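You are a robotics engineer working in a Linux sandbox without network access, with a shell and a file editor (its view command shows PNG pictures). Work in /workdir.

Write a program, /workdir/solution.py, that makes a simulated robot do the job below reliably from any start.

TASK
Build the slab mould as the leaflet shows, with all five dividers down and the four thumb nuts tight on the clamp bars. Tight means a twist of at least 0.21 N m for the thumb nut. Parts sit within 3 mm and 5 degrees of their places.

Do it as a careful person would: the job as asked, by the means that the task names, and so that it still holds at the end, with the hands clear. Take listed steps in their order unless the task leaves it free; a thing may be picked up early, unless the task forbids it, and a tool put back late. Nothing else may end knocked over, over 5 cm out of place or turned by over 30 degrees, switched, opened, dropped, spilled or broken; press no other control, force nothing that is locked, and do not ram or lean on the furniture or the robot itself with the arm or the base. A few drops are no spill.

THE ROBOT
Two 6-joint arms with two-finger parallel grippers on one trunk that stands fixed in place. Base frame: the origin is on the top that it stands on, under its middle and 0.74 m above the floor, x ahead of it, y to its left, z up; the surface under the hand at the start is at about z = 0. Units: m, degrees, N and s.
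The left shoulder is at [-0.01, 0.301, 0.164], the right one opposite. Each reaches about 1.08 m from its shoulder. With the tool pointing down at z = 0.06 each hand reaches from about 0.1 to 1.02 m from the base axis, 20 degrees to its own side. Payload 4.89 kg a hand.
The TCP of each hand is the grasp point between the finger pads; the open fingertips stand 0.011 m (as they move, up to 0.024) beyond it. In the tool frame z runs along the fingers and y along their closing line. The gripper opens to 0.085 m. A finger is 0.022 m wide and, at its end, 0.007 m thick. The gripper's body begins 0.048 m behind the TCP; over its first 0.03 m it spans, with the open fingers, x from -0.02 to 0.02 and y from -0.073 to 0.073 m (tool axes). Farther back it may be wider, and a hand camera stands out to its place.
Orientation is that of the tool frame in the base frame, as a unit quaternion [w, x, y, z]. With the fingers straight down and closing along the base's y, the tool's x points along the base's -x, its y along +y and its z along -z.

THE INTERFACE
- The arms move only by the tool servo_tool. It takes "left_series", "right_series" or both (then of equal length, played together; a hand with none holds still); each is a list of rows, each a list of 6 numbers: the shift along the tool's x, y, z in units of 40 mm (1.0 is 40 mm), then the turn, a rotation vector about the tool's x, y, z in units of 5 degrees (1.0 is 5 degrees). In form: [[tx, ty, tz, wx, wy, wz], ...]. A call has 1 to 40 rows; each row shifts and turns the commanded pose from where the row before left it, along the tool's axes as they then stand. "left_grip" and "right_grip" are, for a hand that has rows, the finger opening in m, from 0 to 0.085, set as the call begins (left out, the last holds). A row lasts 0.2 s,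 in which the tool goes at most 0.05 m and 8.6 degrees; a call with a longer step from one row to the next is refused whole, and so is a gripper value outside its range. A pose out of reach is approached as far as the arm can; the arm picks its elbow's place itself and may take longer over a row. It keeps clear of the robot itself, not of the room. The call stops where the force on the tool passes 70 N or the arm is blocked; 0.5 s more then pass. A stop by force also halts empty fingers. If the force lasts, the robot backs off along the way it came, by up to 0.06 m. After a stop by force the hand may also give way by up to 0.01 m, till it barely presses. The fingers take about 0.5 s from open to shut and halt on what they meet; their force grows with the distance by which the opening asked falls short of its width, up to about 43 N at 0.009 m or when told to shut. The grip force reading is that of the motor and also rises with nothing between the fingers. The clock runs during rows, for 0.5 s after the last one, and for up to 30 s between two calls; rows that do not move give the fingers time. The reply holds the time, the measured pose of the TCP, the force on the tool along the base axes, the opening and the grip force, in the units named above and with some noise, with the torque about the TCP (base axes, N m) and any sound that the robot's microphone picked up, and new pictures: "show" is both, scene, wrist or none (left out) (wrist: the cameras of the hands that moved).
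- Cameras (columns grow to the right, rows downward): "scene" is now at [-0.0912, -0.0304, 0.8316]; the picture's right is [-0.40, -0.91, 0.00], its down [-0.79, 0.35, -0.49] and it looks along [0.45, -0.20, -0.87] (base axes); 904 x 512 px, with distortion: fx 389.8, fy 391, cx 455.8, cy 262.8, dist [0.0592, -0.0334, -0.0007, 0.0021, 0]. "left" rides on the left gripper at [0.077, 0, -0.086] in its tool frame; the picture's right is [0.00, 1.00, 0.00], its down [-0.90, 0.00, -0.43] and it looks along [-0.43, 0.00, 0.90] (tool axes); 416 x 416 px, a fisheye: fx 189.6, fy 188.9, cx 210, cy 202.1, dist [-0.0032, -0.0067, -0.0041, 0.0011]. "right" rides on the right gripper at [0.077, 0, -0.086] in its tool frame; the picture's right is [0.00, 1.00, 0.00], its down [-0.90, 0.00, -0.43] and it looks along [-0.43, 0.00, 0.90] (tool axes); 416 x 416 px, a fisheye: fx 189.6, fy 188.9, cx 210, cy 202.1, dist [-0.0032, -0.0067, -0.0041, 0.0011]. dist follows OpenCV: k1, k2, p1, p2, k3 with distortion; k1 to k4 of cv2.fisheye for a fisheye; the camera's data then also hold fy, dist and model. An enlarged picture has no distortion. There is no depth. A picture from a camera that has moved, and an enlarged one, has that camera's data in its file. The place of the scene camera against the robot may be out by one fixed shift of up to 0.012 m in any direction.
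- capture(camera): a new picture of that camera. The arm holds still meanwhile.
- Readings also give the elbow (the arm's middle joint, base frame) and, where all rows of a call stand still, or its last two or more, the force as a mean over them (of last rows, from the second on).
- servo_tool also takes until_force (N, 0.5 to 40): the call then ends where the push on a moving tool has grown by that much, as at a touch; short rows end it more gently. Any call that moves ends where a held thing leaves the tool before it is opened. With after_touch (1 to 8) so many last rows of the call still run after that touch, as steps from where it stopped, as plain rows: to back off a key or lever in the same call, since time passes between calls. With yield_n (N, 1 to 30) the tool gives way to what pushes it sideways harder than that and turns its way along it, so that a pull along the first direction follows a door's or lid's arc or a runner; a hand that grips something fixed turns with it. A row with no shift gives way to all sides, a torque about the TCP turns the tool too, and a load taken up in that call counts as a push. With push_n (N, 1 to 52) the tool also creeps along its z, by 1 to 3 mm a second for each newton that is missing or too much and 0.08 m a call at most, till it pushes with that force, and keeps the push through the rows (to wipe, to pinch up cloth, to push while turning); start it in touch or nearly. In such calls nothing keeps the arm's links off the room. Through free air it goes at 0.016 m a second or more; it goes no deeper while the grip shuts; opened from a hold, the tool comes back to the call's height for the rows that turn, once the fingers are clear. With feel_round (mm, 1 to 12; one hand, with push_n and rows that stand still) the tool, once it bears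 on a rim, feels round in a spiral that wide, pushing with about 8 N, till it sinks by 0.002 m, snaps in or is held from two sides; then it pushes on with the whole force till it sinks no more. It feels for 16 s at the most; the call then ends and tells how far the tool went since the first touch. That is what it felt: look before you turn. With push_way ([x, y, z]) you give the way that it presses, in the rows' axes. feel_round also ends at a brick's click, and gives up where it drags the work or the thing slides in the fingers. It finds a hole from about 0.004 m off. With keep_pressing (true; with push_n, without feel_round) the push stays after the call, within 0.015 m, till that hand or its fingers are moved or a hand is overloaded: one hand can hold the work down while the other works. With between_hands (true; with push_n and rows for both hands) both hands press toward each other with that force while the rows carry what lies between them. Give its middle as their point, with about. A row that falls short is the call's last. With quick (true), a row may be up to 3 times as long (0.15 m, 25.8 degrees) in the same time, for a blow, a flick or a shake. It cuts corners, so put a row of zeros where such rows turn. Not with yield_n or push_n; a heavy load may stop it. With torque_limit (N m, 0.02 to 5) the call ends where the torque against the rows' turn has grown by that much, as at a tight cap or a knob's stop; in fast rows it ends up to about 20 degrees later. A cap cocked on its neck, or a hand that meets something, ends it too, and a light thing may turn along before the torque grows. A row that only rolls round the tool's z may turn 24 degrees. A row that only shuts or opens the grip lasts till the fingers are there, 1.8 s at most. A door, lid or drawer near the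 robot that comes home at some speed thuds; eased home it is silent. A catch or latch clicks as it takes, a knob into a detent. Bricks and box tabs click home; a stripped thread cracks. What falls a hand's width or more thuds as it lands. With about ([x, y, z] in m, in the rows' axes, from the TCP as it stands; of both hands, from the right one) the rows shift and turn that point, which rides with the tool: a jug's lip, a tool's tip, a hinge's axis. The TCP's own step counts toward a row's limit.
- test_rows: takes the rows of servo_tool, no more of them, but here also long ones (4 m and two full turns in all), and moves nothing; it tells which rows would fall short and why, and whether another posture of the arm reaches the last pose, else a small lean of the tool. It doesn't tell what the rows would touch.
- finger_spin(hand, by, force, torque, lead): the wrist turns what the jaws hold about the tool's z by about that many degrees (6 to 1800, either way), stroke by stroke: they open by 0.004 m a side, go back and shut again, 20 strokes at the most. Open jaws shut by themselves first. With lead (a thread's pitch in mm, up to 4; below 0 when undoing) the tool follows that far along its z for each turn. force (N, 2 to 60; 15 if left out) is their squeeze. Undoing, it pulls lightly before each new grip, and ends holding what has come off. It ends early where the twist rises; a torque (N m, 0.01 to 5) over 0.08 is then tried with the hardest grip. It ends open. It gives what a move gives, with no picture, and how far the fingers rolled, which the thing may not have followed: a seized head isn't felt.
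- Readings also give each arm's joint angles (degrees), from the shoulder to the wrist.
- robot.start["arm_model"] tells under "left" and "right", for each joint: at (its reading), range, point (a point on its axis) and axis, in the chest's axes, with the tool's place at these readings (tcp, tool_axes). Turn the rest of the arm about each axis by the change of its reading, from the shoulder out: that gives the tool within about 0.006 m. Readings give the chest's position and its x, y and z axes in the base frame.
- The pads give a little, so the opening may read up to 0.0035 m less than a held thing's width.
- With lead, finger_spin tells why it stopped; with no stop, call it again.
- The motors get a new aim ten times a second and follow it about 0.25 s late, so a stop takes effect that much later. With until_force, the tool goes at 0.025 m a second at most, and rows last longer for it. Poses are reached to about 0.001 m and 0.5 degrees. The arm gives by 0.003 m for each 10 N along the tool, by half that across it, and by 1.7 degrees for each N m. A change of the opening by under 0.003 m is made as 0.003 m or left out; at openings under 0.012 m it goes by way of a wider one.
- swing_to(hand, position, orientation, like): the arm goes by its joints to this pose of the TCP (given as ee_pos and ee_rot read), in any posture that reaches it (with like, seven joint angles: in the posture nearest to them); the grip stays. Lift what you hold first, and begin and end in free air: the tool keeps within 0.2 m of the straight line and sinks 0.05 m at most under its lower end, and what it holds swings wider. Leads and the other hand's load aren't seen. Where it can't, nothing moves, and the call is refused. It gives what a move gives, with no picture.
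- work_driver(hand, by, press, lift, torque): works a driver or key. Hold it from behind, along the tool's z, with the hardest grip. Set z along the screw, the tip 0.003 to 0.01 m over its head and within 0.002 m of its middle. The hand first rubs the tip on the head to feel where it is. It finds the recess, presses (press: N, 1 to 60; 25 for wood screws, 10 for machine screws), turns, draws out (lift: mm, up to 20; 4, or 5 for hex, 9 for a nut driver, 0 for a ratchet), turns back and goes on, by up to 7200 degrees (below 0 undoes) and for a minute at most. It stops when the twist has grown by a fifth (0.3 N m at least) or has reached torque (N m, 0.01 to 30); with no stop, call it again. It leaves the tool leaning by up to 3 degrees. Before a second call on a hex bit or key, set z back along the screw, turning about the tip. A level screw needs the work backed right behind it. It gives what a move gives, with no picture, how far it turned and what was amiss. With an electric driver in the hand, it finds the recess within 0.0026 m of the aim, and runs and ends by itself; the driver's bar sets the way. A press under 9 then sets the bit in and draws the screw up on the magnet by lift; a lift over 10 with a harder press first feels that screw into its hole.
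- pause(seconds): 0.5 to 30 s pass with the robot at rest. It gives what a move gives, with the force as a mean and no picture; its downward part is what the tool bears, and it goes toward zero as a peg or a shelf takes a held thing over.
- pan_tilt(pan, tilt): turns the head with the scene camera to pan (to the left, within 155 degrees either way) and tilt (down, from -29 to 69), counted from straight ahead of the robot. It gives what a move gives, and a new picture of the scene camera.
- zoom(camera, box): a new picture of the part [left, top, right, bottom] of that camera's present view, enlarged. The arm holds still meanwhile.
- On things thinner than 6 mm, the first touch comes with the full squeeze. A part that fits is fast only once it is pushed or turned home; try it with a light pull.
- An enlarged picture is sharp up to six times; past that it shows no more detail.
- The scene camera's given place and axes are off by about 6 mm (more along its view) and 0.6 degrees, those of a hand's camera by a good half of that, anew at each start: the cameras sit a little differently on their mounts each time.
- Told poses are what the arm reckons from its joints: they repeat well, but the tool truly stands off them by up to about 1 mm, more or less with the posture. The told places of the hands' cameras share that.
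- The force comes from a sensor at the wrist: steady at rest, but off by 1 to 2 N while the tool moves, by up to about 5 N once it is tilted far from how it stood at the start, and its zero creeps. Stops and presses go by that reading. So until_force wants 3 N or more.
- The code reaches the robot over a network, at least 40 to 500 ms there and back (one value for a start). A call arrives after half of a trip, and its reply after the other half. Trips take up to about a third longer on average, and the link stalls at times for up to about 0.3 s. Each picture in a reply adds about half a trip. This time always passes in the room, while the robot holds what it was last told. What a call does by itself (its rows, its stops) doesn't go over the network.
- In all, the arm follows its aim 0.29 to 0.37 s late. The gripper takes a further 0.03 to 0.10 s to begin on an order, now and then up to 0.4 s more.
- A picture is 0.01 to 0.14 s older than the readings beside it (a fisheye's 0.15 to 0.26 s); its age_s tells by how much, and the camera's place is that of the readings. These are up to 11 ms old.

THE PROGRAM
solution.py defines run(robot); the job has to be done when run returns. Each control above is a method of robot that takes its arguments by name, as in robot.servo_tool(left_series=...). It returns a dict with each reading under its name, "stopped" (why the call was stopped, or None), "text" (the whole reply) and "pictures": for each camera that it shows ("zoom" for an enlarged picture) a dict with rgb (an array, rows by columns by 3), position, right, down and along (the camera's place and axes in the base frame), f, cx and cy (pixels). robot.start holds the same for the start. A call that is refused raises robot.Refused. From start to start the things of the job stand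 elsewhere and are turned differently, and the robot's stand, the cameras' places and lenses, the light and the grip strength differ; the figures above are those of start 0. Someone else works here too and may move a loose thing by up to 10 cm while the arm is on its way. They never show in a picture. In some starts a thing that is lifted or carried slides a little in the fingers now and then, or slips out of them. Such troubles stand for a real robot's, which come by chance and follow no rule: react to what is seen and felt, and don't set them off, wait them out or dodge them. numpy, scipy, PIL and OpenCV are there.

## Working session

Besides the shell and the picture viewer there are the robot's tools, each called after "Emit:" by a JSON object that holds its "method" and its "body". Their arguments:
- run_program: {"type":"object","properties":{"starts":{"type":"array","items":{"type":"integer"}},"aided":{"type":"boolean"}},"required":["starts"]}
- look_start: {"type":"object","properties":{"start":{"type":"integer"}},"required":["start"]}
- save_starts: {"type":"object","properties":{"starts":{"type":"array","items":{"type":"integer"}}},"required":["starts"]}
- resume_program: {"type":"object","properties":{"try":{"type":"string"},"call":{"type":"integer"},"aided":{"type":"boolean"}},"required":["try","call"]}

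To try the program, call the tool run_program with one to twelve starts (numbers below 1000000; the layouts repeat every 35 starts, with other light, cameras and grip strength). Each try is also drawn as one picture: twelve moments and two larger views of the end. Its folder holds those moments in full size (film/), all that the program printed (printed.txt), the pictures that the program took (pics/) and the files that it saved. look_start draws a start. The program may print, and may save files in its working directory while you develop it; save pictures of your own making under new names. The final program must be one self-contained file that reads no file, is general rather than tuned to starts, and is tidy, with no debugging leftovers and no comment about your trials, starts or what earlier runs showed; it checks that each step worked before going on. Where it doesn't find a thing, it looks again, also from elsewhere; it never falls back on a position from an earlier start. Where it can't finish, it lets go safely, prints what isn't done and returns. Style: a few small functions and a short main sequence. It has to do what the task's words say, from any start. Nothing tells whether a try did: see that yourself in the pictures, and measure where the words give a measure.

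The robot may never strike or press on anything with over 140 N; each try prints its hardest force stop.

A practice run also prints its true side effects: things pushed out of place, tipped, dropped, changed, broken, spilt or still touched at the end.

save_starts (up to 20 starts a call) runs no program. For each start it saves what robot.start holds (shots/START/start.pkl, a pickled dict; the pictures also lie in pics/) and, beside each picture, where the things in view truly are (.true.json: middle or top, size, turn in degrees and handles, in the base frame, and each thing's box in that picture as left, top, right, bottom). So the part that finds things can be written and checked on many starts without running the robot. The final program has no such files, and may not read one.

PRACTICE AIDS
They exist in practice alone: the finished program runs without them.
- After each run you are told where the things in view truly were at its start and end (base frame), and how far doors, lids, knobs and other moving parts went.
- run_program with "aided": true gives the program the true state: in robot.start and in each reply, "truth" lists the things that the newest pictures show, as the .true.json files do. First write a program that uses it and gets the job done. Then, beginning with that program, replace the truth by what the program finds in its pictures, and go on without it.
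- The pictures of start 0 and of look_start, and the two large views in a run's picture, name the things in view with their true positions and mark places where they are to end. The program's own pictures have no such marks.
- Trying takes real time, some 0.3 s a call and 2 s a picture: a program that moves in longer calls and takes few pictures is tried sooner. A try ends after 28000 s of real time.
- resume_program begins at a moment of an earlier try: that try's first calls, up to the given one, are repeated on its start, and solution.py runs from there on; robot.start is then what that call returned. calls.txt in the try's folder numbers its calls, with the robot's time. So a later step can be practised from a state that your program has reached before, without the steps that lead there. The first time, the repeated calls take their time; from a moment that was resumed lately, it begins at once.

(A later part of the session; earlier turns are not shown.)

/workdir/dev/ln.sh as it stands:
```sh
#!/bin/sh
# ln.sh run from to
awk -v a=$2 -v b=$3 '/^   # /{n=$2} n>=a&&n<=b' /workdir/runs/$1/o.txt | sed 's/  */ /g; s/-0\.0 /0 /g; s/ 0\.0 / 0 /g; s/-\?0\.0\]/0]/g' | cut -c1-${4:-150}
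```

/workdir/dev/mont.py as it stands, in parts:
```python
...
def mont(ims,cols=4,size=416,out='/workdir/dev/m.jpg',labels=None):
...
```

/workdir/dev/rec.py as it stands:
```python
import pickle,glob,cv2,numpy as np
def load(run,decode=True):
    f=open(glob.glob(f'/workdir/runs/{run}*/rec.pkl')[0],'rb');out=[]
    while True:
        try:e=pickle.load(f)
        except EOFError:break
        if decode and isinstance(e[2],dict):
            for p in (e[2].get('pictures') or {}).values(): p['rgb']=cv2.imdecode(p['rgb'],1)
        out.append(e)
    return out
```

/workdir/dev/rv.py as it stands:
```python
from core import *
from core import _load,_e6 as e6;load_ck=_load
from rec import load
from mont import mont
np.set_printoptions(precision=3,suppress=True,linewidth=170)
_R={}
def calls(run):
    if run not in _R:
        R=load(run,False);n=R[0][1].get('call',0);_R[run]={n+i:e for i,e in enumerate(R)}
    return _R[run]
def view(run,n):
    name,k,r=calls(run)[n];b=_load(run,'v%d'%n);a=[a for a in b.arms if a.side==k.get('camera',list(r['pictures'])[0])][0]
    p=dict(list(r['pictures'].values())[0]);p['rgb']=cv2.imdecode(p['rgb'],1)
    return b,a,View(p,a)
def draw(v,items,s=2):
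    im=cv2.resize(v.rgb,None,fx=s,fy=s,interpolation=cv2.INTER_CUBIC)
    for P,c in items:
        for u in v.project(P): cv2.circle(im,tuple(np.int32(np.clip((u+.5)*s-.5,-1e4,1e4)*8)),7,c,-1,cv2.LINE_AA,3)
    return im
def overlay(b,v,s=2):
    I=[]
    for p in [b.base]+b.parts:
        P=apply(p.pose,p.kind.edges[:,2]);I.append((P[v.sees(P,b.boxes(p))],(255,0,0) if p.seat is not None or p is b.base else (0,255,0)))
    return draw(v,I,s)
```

```bash
cd /workdir && dev/ln.sh 037_start69 20 31 250 | grep -v "^ #";  dev/ln.sh 037_start69 170 190 200 | grep -v "^ #"; dev/ln.sh 037_start69 284 305 190
```

```text
 mount [2.4 4.6 -7.7 | 0.1 -0.1 -0.1] [278.4 -279.6 0 | -6.2 0 0]
> calibrate left
 mount [-0.5 1.8 1.2 | -0.5 -0.2 -0.3] [279.0 -280.0 0 | -6.0 0 0]
 room [541.7 -309.3 130.0 | -1.0 30.0 0] [636.7 -311.0 130.0 | -1.0 -8.7 0] [551.0 758.5 130.0 | 0 30.0 0] [646.0 758.5 130.0 | 0 -8.7 0] [1192.0 0 0.0 | 0 0.0 0] [692.0 920.0 178.0 | 0 0.0 0] [0.0 -1337.4 0 | 0 0.0 0]
 base [279.0 -280.0 0 | -6.0 0 0] clutter 2198
 stock side board [329.9 -32.0 0 | -179.0 0 0] [297.6 -101.6 0 | 6.0 0 0]
 stock end board [257.1 64.5 0 | 170.7 0 0] [365.9 232.2 0 | 89.7 0 0]
 stock long divider [274.0 -502.6 6.0 | -31.9 0 0] [256.6 -530.9 6.0 | -31.9 0 0]
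 stock cross divider [239.7 -559.3 6.0 | -32.0 0 0] [220.9 -586.4 6.0 | -32.0 0 0] [205.3 -612.4 6.0 | -33.9 0 0]
 stock clamp bar [283.7 -689.0 0 | -0.2 0 0] [243.1 18.0 0 | 0.3 0 0]
 stock thumb nut [299.5 124.6 0 | 0 0.0 0] [407.3 88.6 0 | 0 0.0 0] [547.9 -617.4 0 | 0 0 0] [452.0 -49.6 0 | 0 0.0 0]
===== side board call 31 t 53.5 cpu 26
> inspect grip 0.2 right side board[329.9 -32.0 0 | -179.0 0 0] hand[0.0 0 53.0 | 180.0 0 0] o40
 mould 0.88 [268.5 -191.1 0 | -30.7 0 0] s1(1.1 -0.3 -0.3) s0(1.1 -1.3 0.7) e1(1.0 0.7 -0.1)
===== end board call 170 t 276.9 cpu 39
> move_aside thumb nut[452.0 -49.6 0 | 0 0.0 0]
> inspect grip 0.1 right thumb nut[452.0 -49.6 0 | 0 0.0 0] hand[0.0 0 29.0 | 30.0 0 0] o44
 confirm thumb nut[408.2 89.1 0 | 0 0 0] 1.00
 confirm thumb nut[452.0 -49.6 0 | 0 0.0 0] 0.00
 confirm clamp bar[243.1 18.0 0 | 0.3 0 0] 0.68
 confirm thumb nut[408.1 88.4 0 | 0 0 0] 1.00
 confirm thumb nut[452.0 -49.6 0 | 0 0.0 0] 0.00
!! TROUBLE a thumb nut is not where it was seen
> back_off
===== end board call 175 t 286.7 cpu 41
> slide grip 0.2 left side board[317.3 -106.9 16.0 | 149.0 0 0] hand[0.0 0 53.0 | 180.0 0 0] o40 [283.5 -131.1 0 | -0.7 0 0]
 mould 0.92 [268.9 -190.8 0 | -30.6 0 0] s1(0.9 -0.2 -0.4) s0(1.0 -1.1 0.6) e1(1.1 0.9 -0.1)
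 mould 0.91 [274.7 -131.5 0 | -6.0 0 0] s1(0.4 -0.2 -0.2) s0(1.4 -1.0 0.2) e1(1.0 1.6 -0.1)
===== end board call 188 t 307.7 cpu 42
> move_aside end board[365.9 232.2 0 | 89.7 0 0]
!! TROUBLE no grip on a end board
> back_off
===== end board call 188 t 307.7 cpu 42
> recover end board[365.9 232.2 0 | 89.7 0 0]
 # 284 t471 R 1 LOOK [350.5 -717.9 380.7 | -0.1 0.1 -0.1] F 0.59 0.2 -0.84 M -0.01 0.1 0 w85.2 
 room [541.7 -309.3 130.0 | -1.0 30.0 0] [636.7 -311.0 130.0 | -1.0 -8.7 0] [551.0 758.5 130.0 | 0 30.0 0] [646.0 758.5 130.0 | 0 -8.7 0] [1192.0 0 0.0 | 0 0.0 0] [692.0 920.0 178.0 | 0 0.0 
 base [274.7 -131.5 0 | -6.0 0 0] clutter 1883
 stock side board
 stock end board [262.4 9.8 0 | -0.5 0 0]
 stock long divider [274.7 -503.9 6.0 | -31.9 0 0] [256.6 -531.6 6.0 | -31.8 0 0]
 stock cross divider [206.0 -610.1 6.0 | -31.7 0 0] [242.4 -555.0 6.0 | -32.3 0 0] [222.5 -583.9 6.0 | -31.9 0 0]
 stock clamp bar [284.5 -689.4 0 | -0.2 0 0] [144.9 -734.7 0 | 3.2 0 0]
 stock thumb nut [299.5 124.3 0 | 0 0.0 0] [406.9 -757.6 0 | 0 0.0 0] [406.9 88.0 0 | 0 0.0 0] [548.9 -618.6 0 | 0 0 0]
===== end board call 284 t 471.4 cpu 105
> inspect grip 1.1 left end board[262.4 9.8 0 | -0.5 0 0] hand[0.0 0 53.0 | 0 0.0 0] o26
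 # 285 t495 L 13 grip=0.06 [261.6 9.2 137.2 | -0.6 -0.1 0] F 0.2 -0.2 0.1 M 0.01 0.07 0.01 w60.4 
 # 286 t496 L 1 LOOK [261.8 9.2 137.3 | -0.6 -0.1 0] F 0.35 -0.12 0.03 M -0.03 0.05 0.01 w60.4 
 confirm thumb nut[299.2 124.8 0 | 0 0 0] 0.97
 confirm end board[262.8 10.0 0 | -0.4 0 0] 1.00
> take grip 1.1 left end board[262.8 10.0 0 | -0.4 0 0] hand[0.0 0 53.0 | 0 0.0 0] o26
 # 287 t497 L 2 grip=0.026 [262.6 9.8 92.5 | -0.6 -0.1 0] F 0.2 -0.2 0.1 M 0.01 0.04 -0.01 w26.4 
 # 288 t499 L 1 until_force=6 [262.6 9.7 52.4 | -0.6 -0.1 0] F 0.1 -0.1 0.6 M 0 0.05 -0.02 w26.4 
 # 289 t500 L 1 LOOK [262.5 9.7 52.4 | -0.6 -0.1 0] F 0.36 -0.24 0.44 M 0 0.08 0 w26.4 
 confirm end board[263.0 10.1 0 | -0.4 0 0] 0.98
 # 290 t501 L 1 grip=0.0 [262.5 9.7 52.5 | -0.6 -0.1 0] F 0.1 -0.32 0.68 M 0.04 0.01 0 w12.0 
 # 291 t502 L 1 LOOK [262.5 9.7 52.5 | -0.6 -0.1 0] F 0.15 -0.42 0.35 M 0.08 0.05 -0.02 w12.0 
 # 292 t506 L 2 until_force=12 [262.1 10.1 137.4 | -0.6 -0.1 0] F 0.1 0 -1.1 M -0.02 0.05 -0.02 w12.0 
> build_in plan 1.3 slot0 turn0 grip 1.1 left end board[263.0 10.1 0 | -0.4 0 0] hand[0.0 0 53.0 | 0 0.0 0] o26
 # 293 t509 R 9 [330.4 -742.1 380.5 | -70.0 0 0] F 0.1 0.7 -0.4 M -0.08 0.01 0 w85.2 
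 # 294 t512 L 13 [151.1 -118.6 177.6 | -96.0 -0.2 0] F 0.3 0.1 -0.8 M -0.04 0.07 -0.01 w12.0 
 # 295 t513 L 1 [191.9 -122.5 160.1 | -95.8 -0.2 -0.1] F -0.2 0 -1.0 M -0.01 -0.01 -0.02 w12.0 
 # 296 t514 L 1 LOOK [191.7 -122.6 160.4 | -95.8 -0.2 0] F -0.34 -0.08 -0.91 M -0.03 -0.05 -0.02 w12.0 
 hold [0.7 0.1 -57.0 | 0 0 0] 0.91
 mould 0.90 [274.2 -131.9 0 | -6.0 0 0] s1(0.1 -0.2 0.0) s0(1.6 -1.1 0.0) e1(1.0 2.0 -0.4)
 err [0.2 39.3 32.4 | -0.5 -0.2 0]
 # 297 t515 L 2 [152.0 -118.6 128.2 | -95.4 -0.1 0.1] F 0.1 -0.3 -0.6 M 0.03 0.03 -0.01 w12.0 
 # 298 t516 L 1 LOOK [152.2 -118.6 128.5 | -95.4 -0.1 -0.1] F 0.21 -0.29 -0.68 M 0.02 0.05 -0.01 w12.0 
 err [-0.2 -0.3 0.5 | 0 0.0 0]
 # 299 t517 L 1 until_force=6 [152.1 -118.5 122.0 | -95.4 -0.1 0.1] F 0 0.2 -0.2 M -0.09 0 -0.01 w12.0 STOP touch 
 # 300 t518 L 1 LOOK [152.1 -118.5 122.0 | -95.4 -0.1 -0.1] F -0.24 0.14 -0.43 M -0.04 0 -0.01 w12.0 
> wiggle left 0.001 0.002 -0.000
 # 301 t525 L 30 [152.1 -118.8 119.6 | -95.4 -0.7 0.1] F 0.51 0.28 4.38 M -0.36 0.08 -0.02 w12.0 
 # 302 t526 L 2 [152.1 -118.8 119.5 | -95.4 -0.7 0.1] F 0.46 0.16 4.28 M -0.31 0.05 -0.03 w12.0 
> wiggle left 0.001 0.004 -0.001
 # 303 t533 L 30 [152.5 -117.4 116.2 | -95.3 -0.7 0.3] F 1.53 0.19 4.03 M -0.43 -0.01 0.02 w12.0 
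 # 304 t534 L 2 [152.4 -117.4 116.2 | -95.4 -0.6 0.2] F 1.39 0.26 4.03 M -0.4 0.02 0.01 w12.0 
!! TROUBLE a end board does not find its way in
> back_off
 # 305 t537 L 2 until_force=15 [152.0 -116.9 179.4 | -95.4 -0.1 0.1] F 0.1 -0.1 -1.2 M -0.01 0.05 -0.03 w12.0 
===== end board call 305 t 537.3 cpu 106
> put_aside grip 1.1 left end board[191.7 -123.5 103.4 | -95.9 -0.2 0] hand[0.0 0 53.0 | 0 0.0 0] o26
> set_down grip 1.1 left end board[153.0 -117.2 41.8 | -95.5 0 0] hand[0.0 0 53.0 | 0 0.0 0] o26 [200.0 50.0 0 | 0 0.0 0]
```

```bash
cd /workdir && dev/ln.sh 037_start69 312 362 170 | grep -v "confirm\|^>" | awk 'NR>10' | cut -c1-140 | head -60; dev/ln.sh 037_start69 935 960 150 | grep -v confirm
```

```text
 # 321 t565 L 14 [151.8 -118.4 178.6 | -96.0 0.2 -0.2] F 0.2 -0.2 -0.4 M 0.01 0.04 -0.02 w12.0 
 # 322 t566 L 1 [191.6 -122.9 161.8 | -95.9 0.2 -0.2] F -0.2 0.2 -0.5 M -0.05 -0.02 -0.02 w12.0 
 # 323 t567 L 1 LOOK [191.4 -122.6 161.8 | -95.9 0.1 -0.2] F -0.42 -0.02 -0.54 M -0.05 -0.03 -0.01 w12.0 
 hold [0.7 0 -53.2 | -0.1 0 0] 0.94
 mould 0.95 [274.2 -131.9 0 | -6.1 0 0] s1(0 -0.2 0.1) s0(1.8 -1.0 0.1) e1(0.8 1.9 -0.5)
 err [0.0 38.6 37.6 | -0.4 0.2 -0.2]
 # 324 t568 L 2 [152.8 -119.3 124.2 | -95.4 -0.1 0.7] F 0.7 -0.2 -0.5 M 0.05 0.11 -0.01 w12.0 
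 # 325 t569 L 1 LOOK [152.9 -119.3 124.1 | -95.4 -0.1 0.7] F 0.65 -0.16 -0.55 M 0.04 0.09 -0.01 w12.0 
 err [0.7 0.6 -0.1 | 0.1 0 0.5]
 # 326 t570 L 1 [152.9 -119.4 123.9 | -95.4 0.1 0.1] F 0.3 0 -0.7 M 0 0.06 -0.01 w12.0 
 # 327 t571 L 1 LOOK [153.0 -119.3 123.8 | -95.4 0.1 0.1] F 0.37 -0.11 -0.65 M 0.04 0.08 -0.01 w12.0 
 err [0.5 0.3 -0.4 | 0.1 0.2 0.1]
 # 328 t572 L 1 until_force=6 [153.1 -119.8 119.0 | -95.4 -0.1 0.1] F 0.2 -0.5 0.3 M -0.01 0.01 0 w12.0 STOP touch 
 # 329 t573 L 1 LOOK [153.1 -119.6 118.8 | -95.4 -0.2 0.1] F 0.08 -0.09 0.37 M 0.02 0.02 -0.03 w12.0 
 # 330 t580 L 30 [152.9 -119.6 116.2 | -95.4 -0.8 0.2] F 0.41 1.82 4.94 M -0.4 0.05 0 w12.0 
 # 331 t581 L 2 [152.9 -119.7 116.1 | -95.4 -1.0 0.2] F 0.33 1.76 4.84 M -0.45 0.07 -0.01 w12.0 
 # 332 t588 L 30 [153.3 -118.0 112.9 | -95.3 -1.0 0.3] F 1.93 -1.04 3.82 M -0.39 0 0.05 w12.0 
 # 333 t589 L 2 [153.3 -118.2 112.6 | -95.4 -0.9 0.3] F 1.57 -0.71 3.87 M -0.31 0.01 0.03 w12.0 
!! TROUBLE a end board does not find its way in
 # 334 t592 L 2 until_force=15 [152.3 -117.6 175.8 | -95.4 -0.2 0.1] F 0 -0.2 -0.8 M 0.01 0.02 -0.02 w12.0 
===== end board call 334 t 592.0 cpu 107
 # 335 t596 L 12 [199.7 49.9 176.8 | -0.2 -0.1 -0.1] F -0.2 -0.5 -0.8 M 0.08 -0.01 -0.02 w12.0 
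 # 336 t597 L 2 [199.6 50.7 102.0 | 0.1 0 0] F 0.4 -0.1 0 M 0.01 0.06 -0.01 w12.0 
 # 337 t600 L 2 until_force=8 [200.3 49.8 52.6 | 0.2 0.3 0] F 0.2 -0.3 1.5 M -0.01 -0.09 -0.02 w12.0 STOP touch 
 # 338 t601 L 1 LOOK [199.3 50.3 52.5 | 0.1 0.3 0] F 0.25 -0.48 0.66 M 0.04 0 -0.01 w12.0 
 # 339 t602 L 1 grip=0.026 [199.3 50.3 52.4 | 0.2 0.3 0] F 0.14 -0.44 0.27 M 0.07 0.03 -0.01 w26.0 
 # 340 t603 L 1 [199.8 50.0 97.2 | 0.2 0.2 -0.1] F -0.2 0.1 -0.3 M 0.02 -0.02 -0.03 w26.0 
 # 341 t605 L 1 grip=0.06 [199.5 50.1 137.9 | 0.2 0.3 -0.1] F 0.1 -0.3 -0.7 M 0.04 0.04 -0.03 w60.0 
===== end board call 341 t 604.7 cpu 108
 # 342 t606 L 3 grip=0.06 [199.4 50.1 138.3 | 0.2 0.3 0] F 0.5 -0.3 0.1 M 0.03 0.1 -0.02 w60.0 
 # 343 t607 L 1 LOOK [199.4 50.2 138.3 | 0.2 0.3 -0.1] F 0.36 -0.14 0.46 M 0.01 0.05 -0.02 w60.0 
 # 344 t608 L 2 grip=0.026 [199.4 51.0 93.5 | 0.2 0 0] F 0.1 -0.5 0.5 M 0.06 0.03 -0.02 w26.0 
 # 345 t611 L 1 until_force=6 [199.2 50.6 53.1 | 0.2 0 0] F 0 -0.4 0.5 M 0.05 0.02 -0.02 w26.0 
 # 346 t612 L 1 LOOK [199.1 50.6 53.2 | 0.2 0 -0.1] F 0.07 -0.29 0.24 M 0.05 0.02 -0.01 w26.0 
 # 347 t613 L 1 grip=0.0 [199.2 50.6 53.3 | 0.2 0 -0.1] F 0.02 0.02 0.98 M -0.01 0.02 0 w12.0 
 # 348 t614 L 1 LOOK [199.2 50.6 53.3 | 0.2 0 -0.1] F 0.06 0.11 0.89 M 0 0.02 -0.02 w12.0 
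 # 349 t618 L 2 until_force=12 [198.8 51.3 137.9 | 0.2 0 -0.1] F 0.1 -0.3 -1.0 M 0.04 0.01 -0.03 w12.0 
 # 350 t621 L 14 [151.8 -117.8 179.5 | -96.3 -0.1 -0.1] F 0.2 0.4 -0.4 M -0.06 0.07 -0.02 w12.0 
 # 351 t622 L 1 [191.3 -121.9 161.9 | -96.3 -0.1 -0.2] F -0.5 -0.1 -0.8 M 0.01 -0.07 -0.02 w12.0 
 # 352 t623 L 1 LOOK [191.1 -121.8 162.1 | -96.3 -0.1 -0.1] F -0.41 -0.16 -0.56 M 0 -0.07 -0.02 w12.0 
 hold [0.8 0 -53.2 | -0.1 0 0] 0.94
 mould 0.95 [274.2 -131.8 0 | -6.2 0 0] s1(-0.1 -0.2 0.1) s0(1.9 -1.0 0.2) e1(0.6 1.7 -0.8)
 err [-0.5 38.2 37.9 | -0.7 0 -0.2]
 # 353 t624 L 2 [152.7 -118.0 123.9 | -95.8 -0.1 -0.1] F 0.3 -0.2 -0.3 M 0.02 0.05 -0.03 w12.0 
 # 354 t625 L 1 LOOK [152.9 -118.1 124.2 | -95.8 -0.1 -0.2] F 0.41 -0.16 -0.28 M 0.02 0.05 -0.01 w12.0 
 err [-0.4 -0.1 0 | -0.2 0 -0.2]
 # 355 t626 L 1 until_force=6 [153.0 -118.5 117.7 | -95.8 -0.8 -0.1] F -0.2 1.6 5.3 M -0.32 0.02 -0.03 w12.0 
 # 356 t627 L 1 LOOK [153.0 -118.7 117.7 | -95.8 -0.8 -0.1] F -0.2 1.25 4.91 M -0.31 0.01 -0.03 w12.0 
 # 357 t634 L 30 [153.7 -117.9 113.1 | -95.7 -1.1 0] F 0.54 -1.08 4.33 M -0.35 0.04 0.02 w12.0 
 # 358 t635 L 2 [153.7 -117.9 113.1 | -95.7 -1.1 0] F 0.42 -0.87 4.33 M -0.33 0.03 0.01 w12.0 
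 # 359 t642 L 30 [154.1 -116.6 108.3 | -95.6 -0.9 0] F 1.47 0.27 4.42 M -0.42 -0.01 0.09 w12.0 
 # 360 t643 L 2 [154.0 -116.6 108.2 | -95.6 -0.9 0] F 1.24 0.45 4.4 M -0.43 0.02 0.07 w12.0 
!! TROUBLE a end board does not find its way in
 # 361 t646 L 2 until_force=15 [152.7 -116.4 176.9 | -95.8 -0.1 -0.1] F 0.1 0.2 -1.1 M -0.05 0.02 -0.04 w12.0 
===== end board call 361 t 646.3 cpu 108
 # 362 t650 L 12 [199.4 50.1 176.3 | 0 -0.2 0.8] F 0.1 -0.4 -0.7 M 0.06 0.02 -0.02 w12.0 
 # 935 t1759 L 2 grip=0.026 [200.2 51.1 93.7 | -0.2 0 -0.1] F -0.6 -0.3 0.5 M 0.03 -0.08 0.02 w26.0 
 # 936 t1761 L 1 until_force=6 [200.5 50.7 53.5 | -0.2 0 -0.1] F -0.6 0.3 0.4 M -0.04 -0.06 0.02 w26.0 
 # 937 t1762 L 1 LOOK [200.5 50.7 53.6 | -0.2 0 -0.2] F -0.56 0.33 0.44 M 0 -0.07 0.03 w26.0 
 # 938 t1763 L 1 grip=0.0 [200.5 50.7 53.6 | -0.2 0 -0.1] F -1.0 0.1 0.77 M 0.04 -0.13 0.01 w12.0 
 # 939 t1764 L 1 LOOK [200.5 50.7 53.6 | -0.2 0 -0.1] F -1.13 -0.23 0.28 M 0.04 -0.14 0.02 w12.0 
 # 940 t1768 L 2 until_force=12 [200.2 51.3 138.4 | -0.1 0 -0.2] F -0.7 -0.1 -1.3 M 0.01 -0.12 0.01 w12.0 
> build_in plan 0.4 slot0 turn0 grip 0.2 left end board[200.6 51.1 0 | -0.1 0 0] hand[0.0 0 53.0 | 0 0.0 0] o26
 # 941 t1772 L 14 [152.0 -117.9 179.6 | -96.6 -0.3 -0.2] F -0.4 0 -0.6 M -0.01 -0.06 0.01 w12.0 
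 # 942 t1772 L 1 [191.7 -122.0 163.0 | -96.5 -0.4 -0.2] F -0.9 -0.3 -0.8 M 0.03 -0.12 0.02 w12.0 
 # 943 t1773 L 1 LOOK [191.7 -122.1 163.0 | -96.5 -0.3 -0.2] F -1.06 -0.26 -0.61 M 0.01 -0.15 0.01 w12.0 
 hold [0.3 0 -53.6 | -0.2 0 0] 0.94
 mould 0.92 [274.1 -131.9 0 | -6.5 0 0] s1(-0.6 -0.3 0.3) s0(2.0 -1.4 0.4) e1(0.4 0.6 -0.5)
 err [-0.9 38.6 38.4 | -0.6 -0.3 -0.2]
 # 944 t1774 L 2 [152.9 -119.3 125.2 | -96.0 0.2 0] F -0.1 -0.1 -0.8 M 0.01 -0.04 0.03 w12.0 
 # 945 t1775 L 1 LOOK [153.0 -119.2 125.0 | -96.2 0.2 0.1] F -0.31 -0.11 -0.59 M -0.01 -0.08 0.04 w12.0 
 err [-0.2 0.1 0.4 | -0.2 0.3 0.1]
 # 946 t1777 L 1 until_force=6 [153.1 -119.7 118.4 | -96.1 -0.2 0.1] F -0.4 -0.1 -0.5 M 0.01 -0.06 0.04 w12.0 STOP touch 
 # 947 t1778 L 1 LOOK [152.2 -119.2 119.1 | -96.1 0.2 0.3] F -0.47 0.01 -0.46 M 0.02 -0.09 0.03 w12.0 
> wiggle left 0.001 0.002 -0.000
 # 948 t1784 L 30 [152.6 -119.7 116.8 | -96.0 -0.2 0.1] F -0.37 -0.51 3.79 M -0.37 -0.1 0.03 w12.0 
 # 949 t1785 L 2 [152.7 -119.8 116.5 | -96.0 -0.2 0.1] F -0.46 1.03 4.3 M -0.42 -0.1 0.03 w12.0 
> wiggle left 0.001 0.004 -0.001
 # 950 t1792 L 30 [152.7 -118.2 110.2 | -96.0 0.4 0.1] F -1.13 0.01 -0.29 M -0.04 -0.1 -0.01 w12.0 
 # 951 t1793 L 2 [152.7 -118.2 110.1 | -96.0 0.4 0.1] F -1.06 -0.03 -0.37 M -0.04 -0.12 -0.02 w12.0 
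 # 952 t1796 L 1 until_force=7 [152.6 -118.9 70.6 | -96.2 0.6 -0.1] F -0.9 -0.1 -0.3 M 0.01 -0.13 0.01 w12.0 STOP touch 
 # 953 t1797 L 1 LOOK [152.6 -118.9 70.9 | -96.2 0.6 -0.1] F -1.01 -0.06 -0.31 M -0.01 -0.11 0 w12.0 
 # 954 t1798 L 1 grip=0.026 [152.8 -117.9 71.0 | -96.2 0.3 0.3] F -0.51 -0.31 -0.1 M 0.04 -0.08 0.02 w26.0 
 # 955 t1799 L 1 [152.8 -118.0 106.2 | -96.2 0.3 0.1] F -0.2 -0.2 -0.7 M 0.03 -0.03 0 w26.0 
 # 956 t1800 L 3 grip=0.0 [156.0 -118.6 106.4 | -96.2 0.3 0] F -0.44 0.08 -0.36 M -0.01 -0.06 0.01 w0.0 
 # 957 t1802 L 1 until_force=8 [156.0 -118.3 90.0 | -96.2 0.3 0] F -0.7 -0.5 1.9 M 0.05 -0.11 0.01 w0.0 STOP touch 
 # 958 t1803 L 1 [156.0 -118.3 90.0 | -96.2 0.3 0] F -0.66 -0.66 1.21 M 0.08 -0.1 0.01 w0.0 
excess 0.2
 # 959 t1804 L 3 grip=0.06 [156.0 -118.2 154.6 | -96.2 0.2 0] F -0.7 -0.1 -0.3 M 0 -0.1 0.01 w60.4 
 # 960 t1805 L 1 LOOK [156.0 -118.2 154.4 | -96.2 0.3 0] F -0.57 -0.08 -0.41 M -0.01 -0.06 0.01 w60.4 
 mould 0.92 [274.7 -131.8 0 | -6.6 0 0] s1(-0.1 -0.3 0.2) s0(1.0 -1.1 0.2) e1(0.4 0.4 -0.4) e0(0.6 0.5 0.3)
===== long divider call 960 t 1804.9 cpu 133
> survey end board
```

```bash
cd /workdir/dev && cat mont.py && python3 - <<'E'
from rv import *
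ims=[]
for run,ns in (('037_start69',(296,300,298)),('037_start44',(126,130,135))):
    for n in ns:
        b,a,v=view(run,n);ims.append(draw(v,[]))
mont(ims,3,640)
E
```

```text
import sys,pickle,cv2,numpy as np
def mont(ims,cols=4,size=416,out='/workdir/dev/m.jpg',labels=None):
    T=[]
    for i,im in enumerate(ims):
        s=size/max(im.shape[:2]); im=cv2.resize(im,None,fx=s,fy=s,interpolation=cv2.INTER_AREA if s<1 else cv2.INTER_CUBIC) if abs(s-1)>1e-6 else im.copy()
        if im.ndim==2: im=np.dstack([im]*3)
        c=np.zeros((size,size,3),np.uint8);c[:im.shape[0],:im.shape[1]]=im[:size,:size]
        cv2.putText(c,str(labels[i] if labels is not None else i),(3,16),0,.5,(255,0,0),2);T.append(c)
    while len(T)%cols:T.append(np.zeros_like(T[0]))
    cv2.imwrite(out,np.vstack([np.hstack(T[i:i+cols]) for i in range(0,len(T),cols)])[...,::-1],[cv2.IMWRITE_JPEG_QUALITY,92])
if __name__=='__main__':
    import glob
    run=glob.glob(f'/workdir/runs/{sys.argv[1]}*')[0]
    idx=eval(sys.argv[2]); cols=int(sys.argv[3]) if len(sys.argv)>3 else 4; size=int(sys.argv[4]) if len(sys.argv)>4 else 416
    idx=[i for i in idx if glob.glob(f'{run}/pics/{i:03d}_*.png')]
    mont([cv2.imread(glob.glob(f'{run}/pics/{i:03d}_*.png')[0])[...,::-1] for i in idx],cols,size,labels=list(idx))
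```

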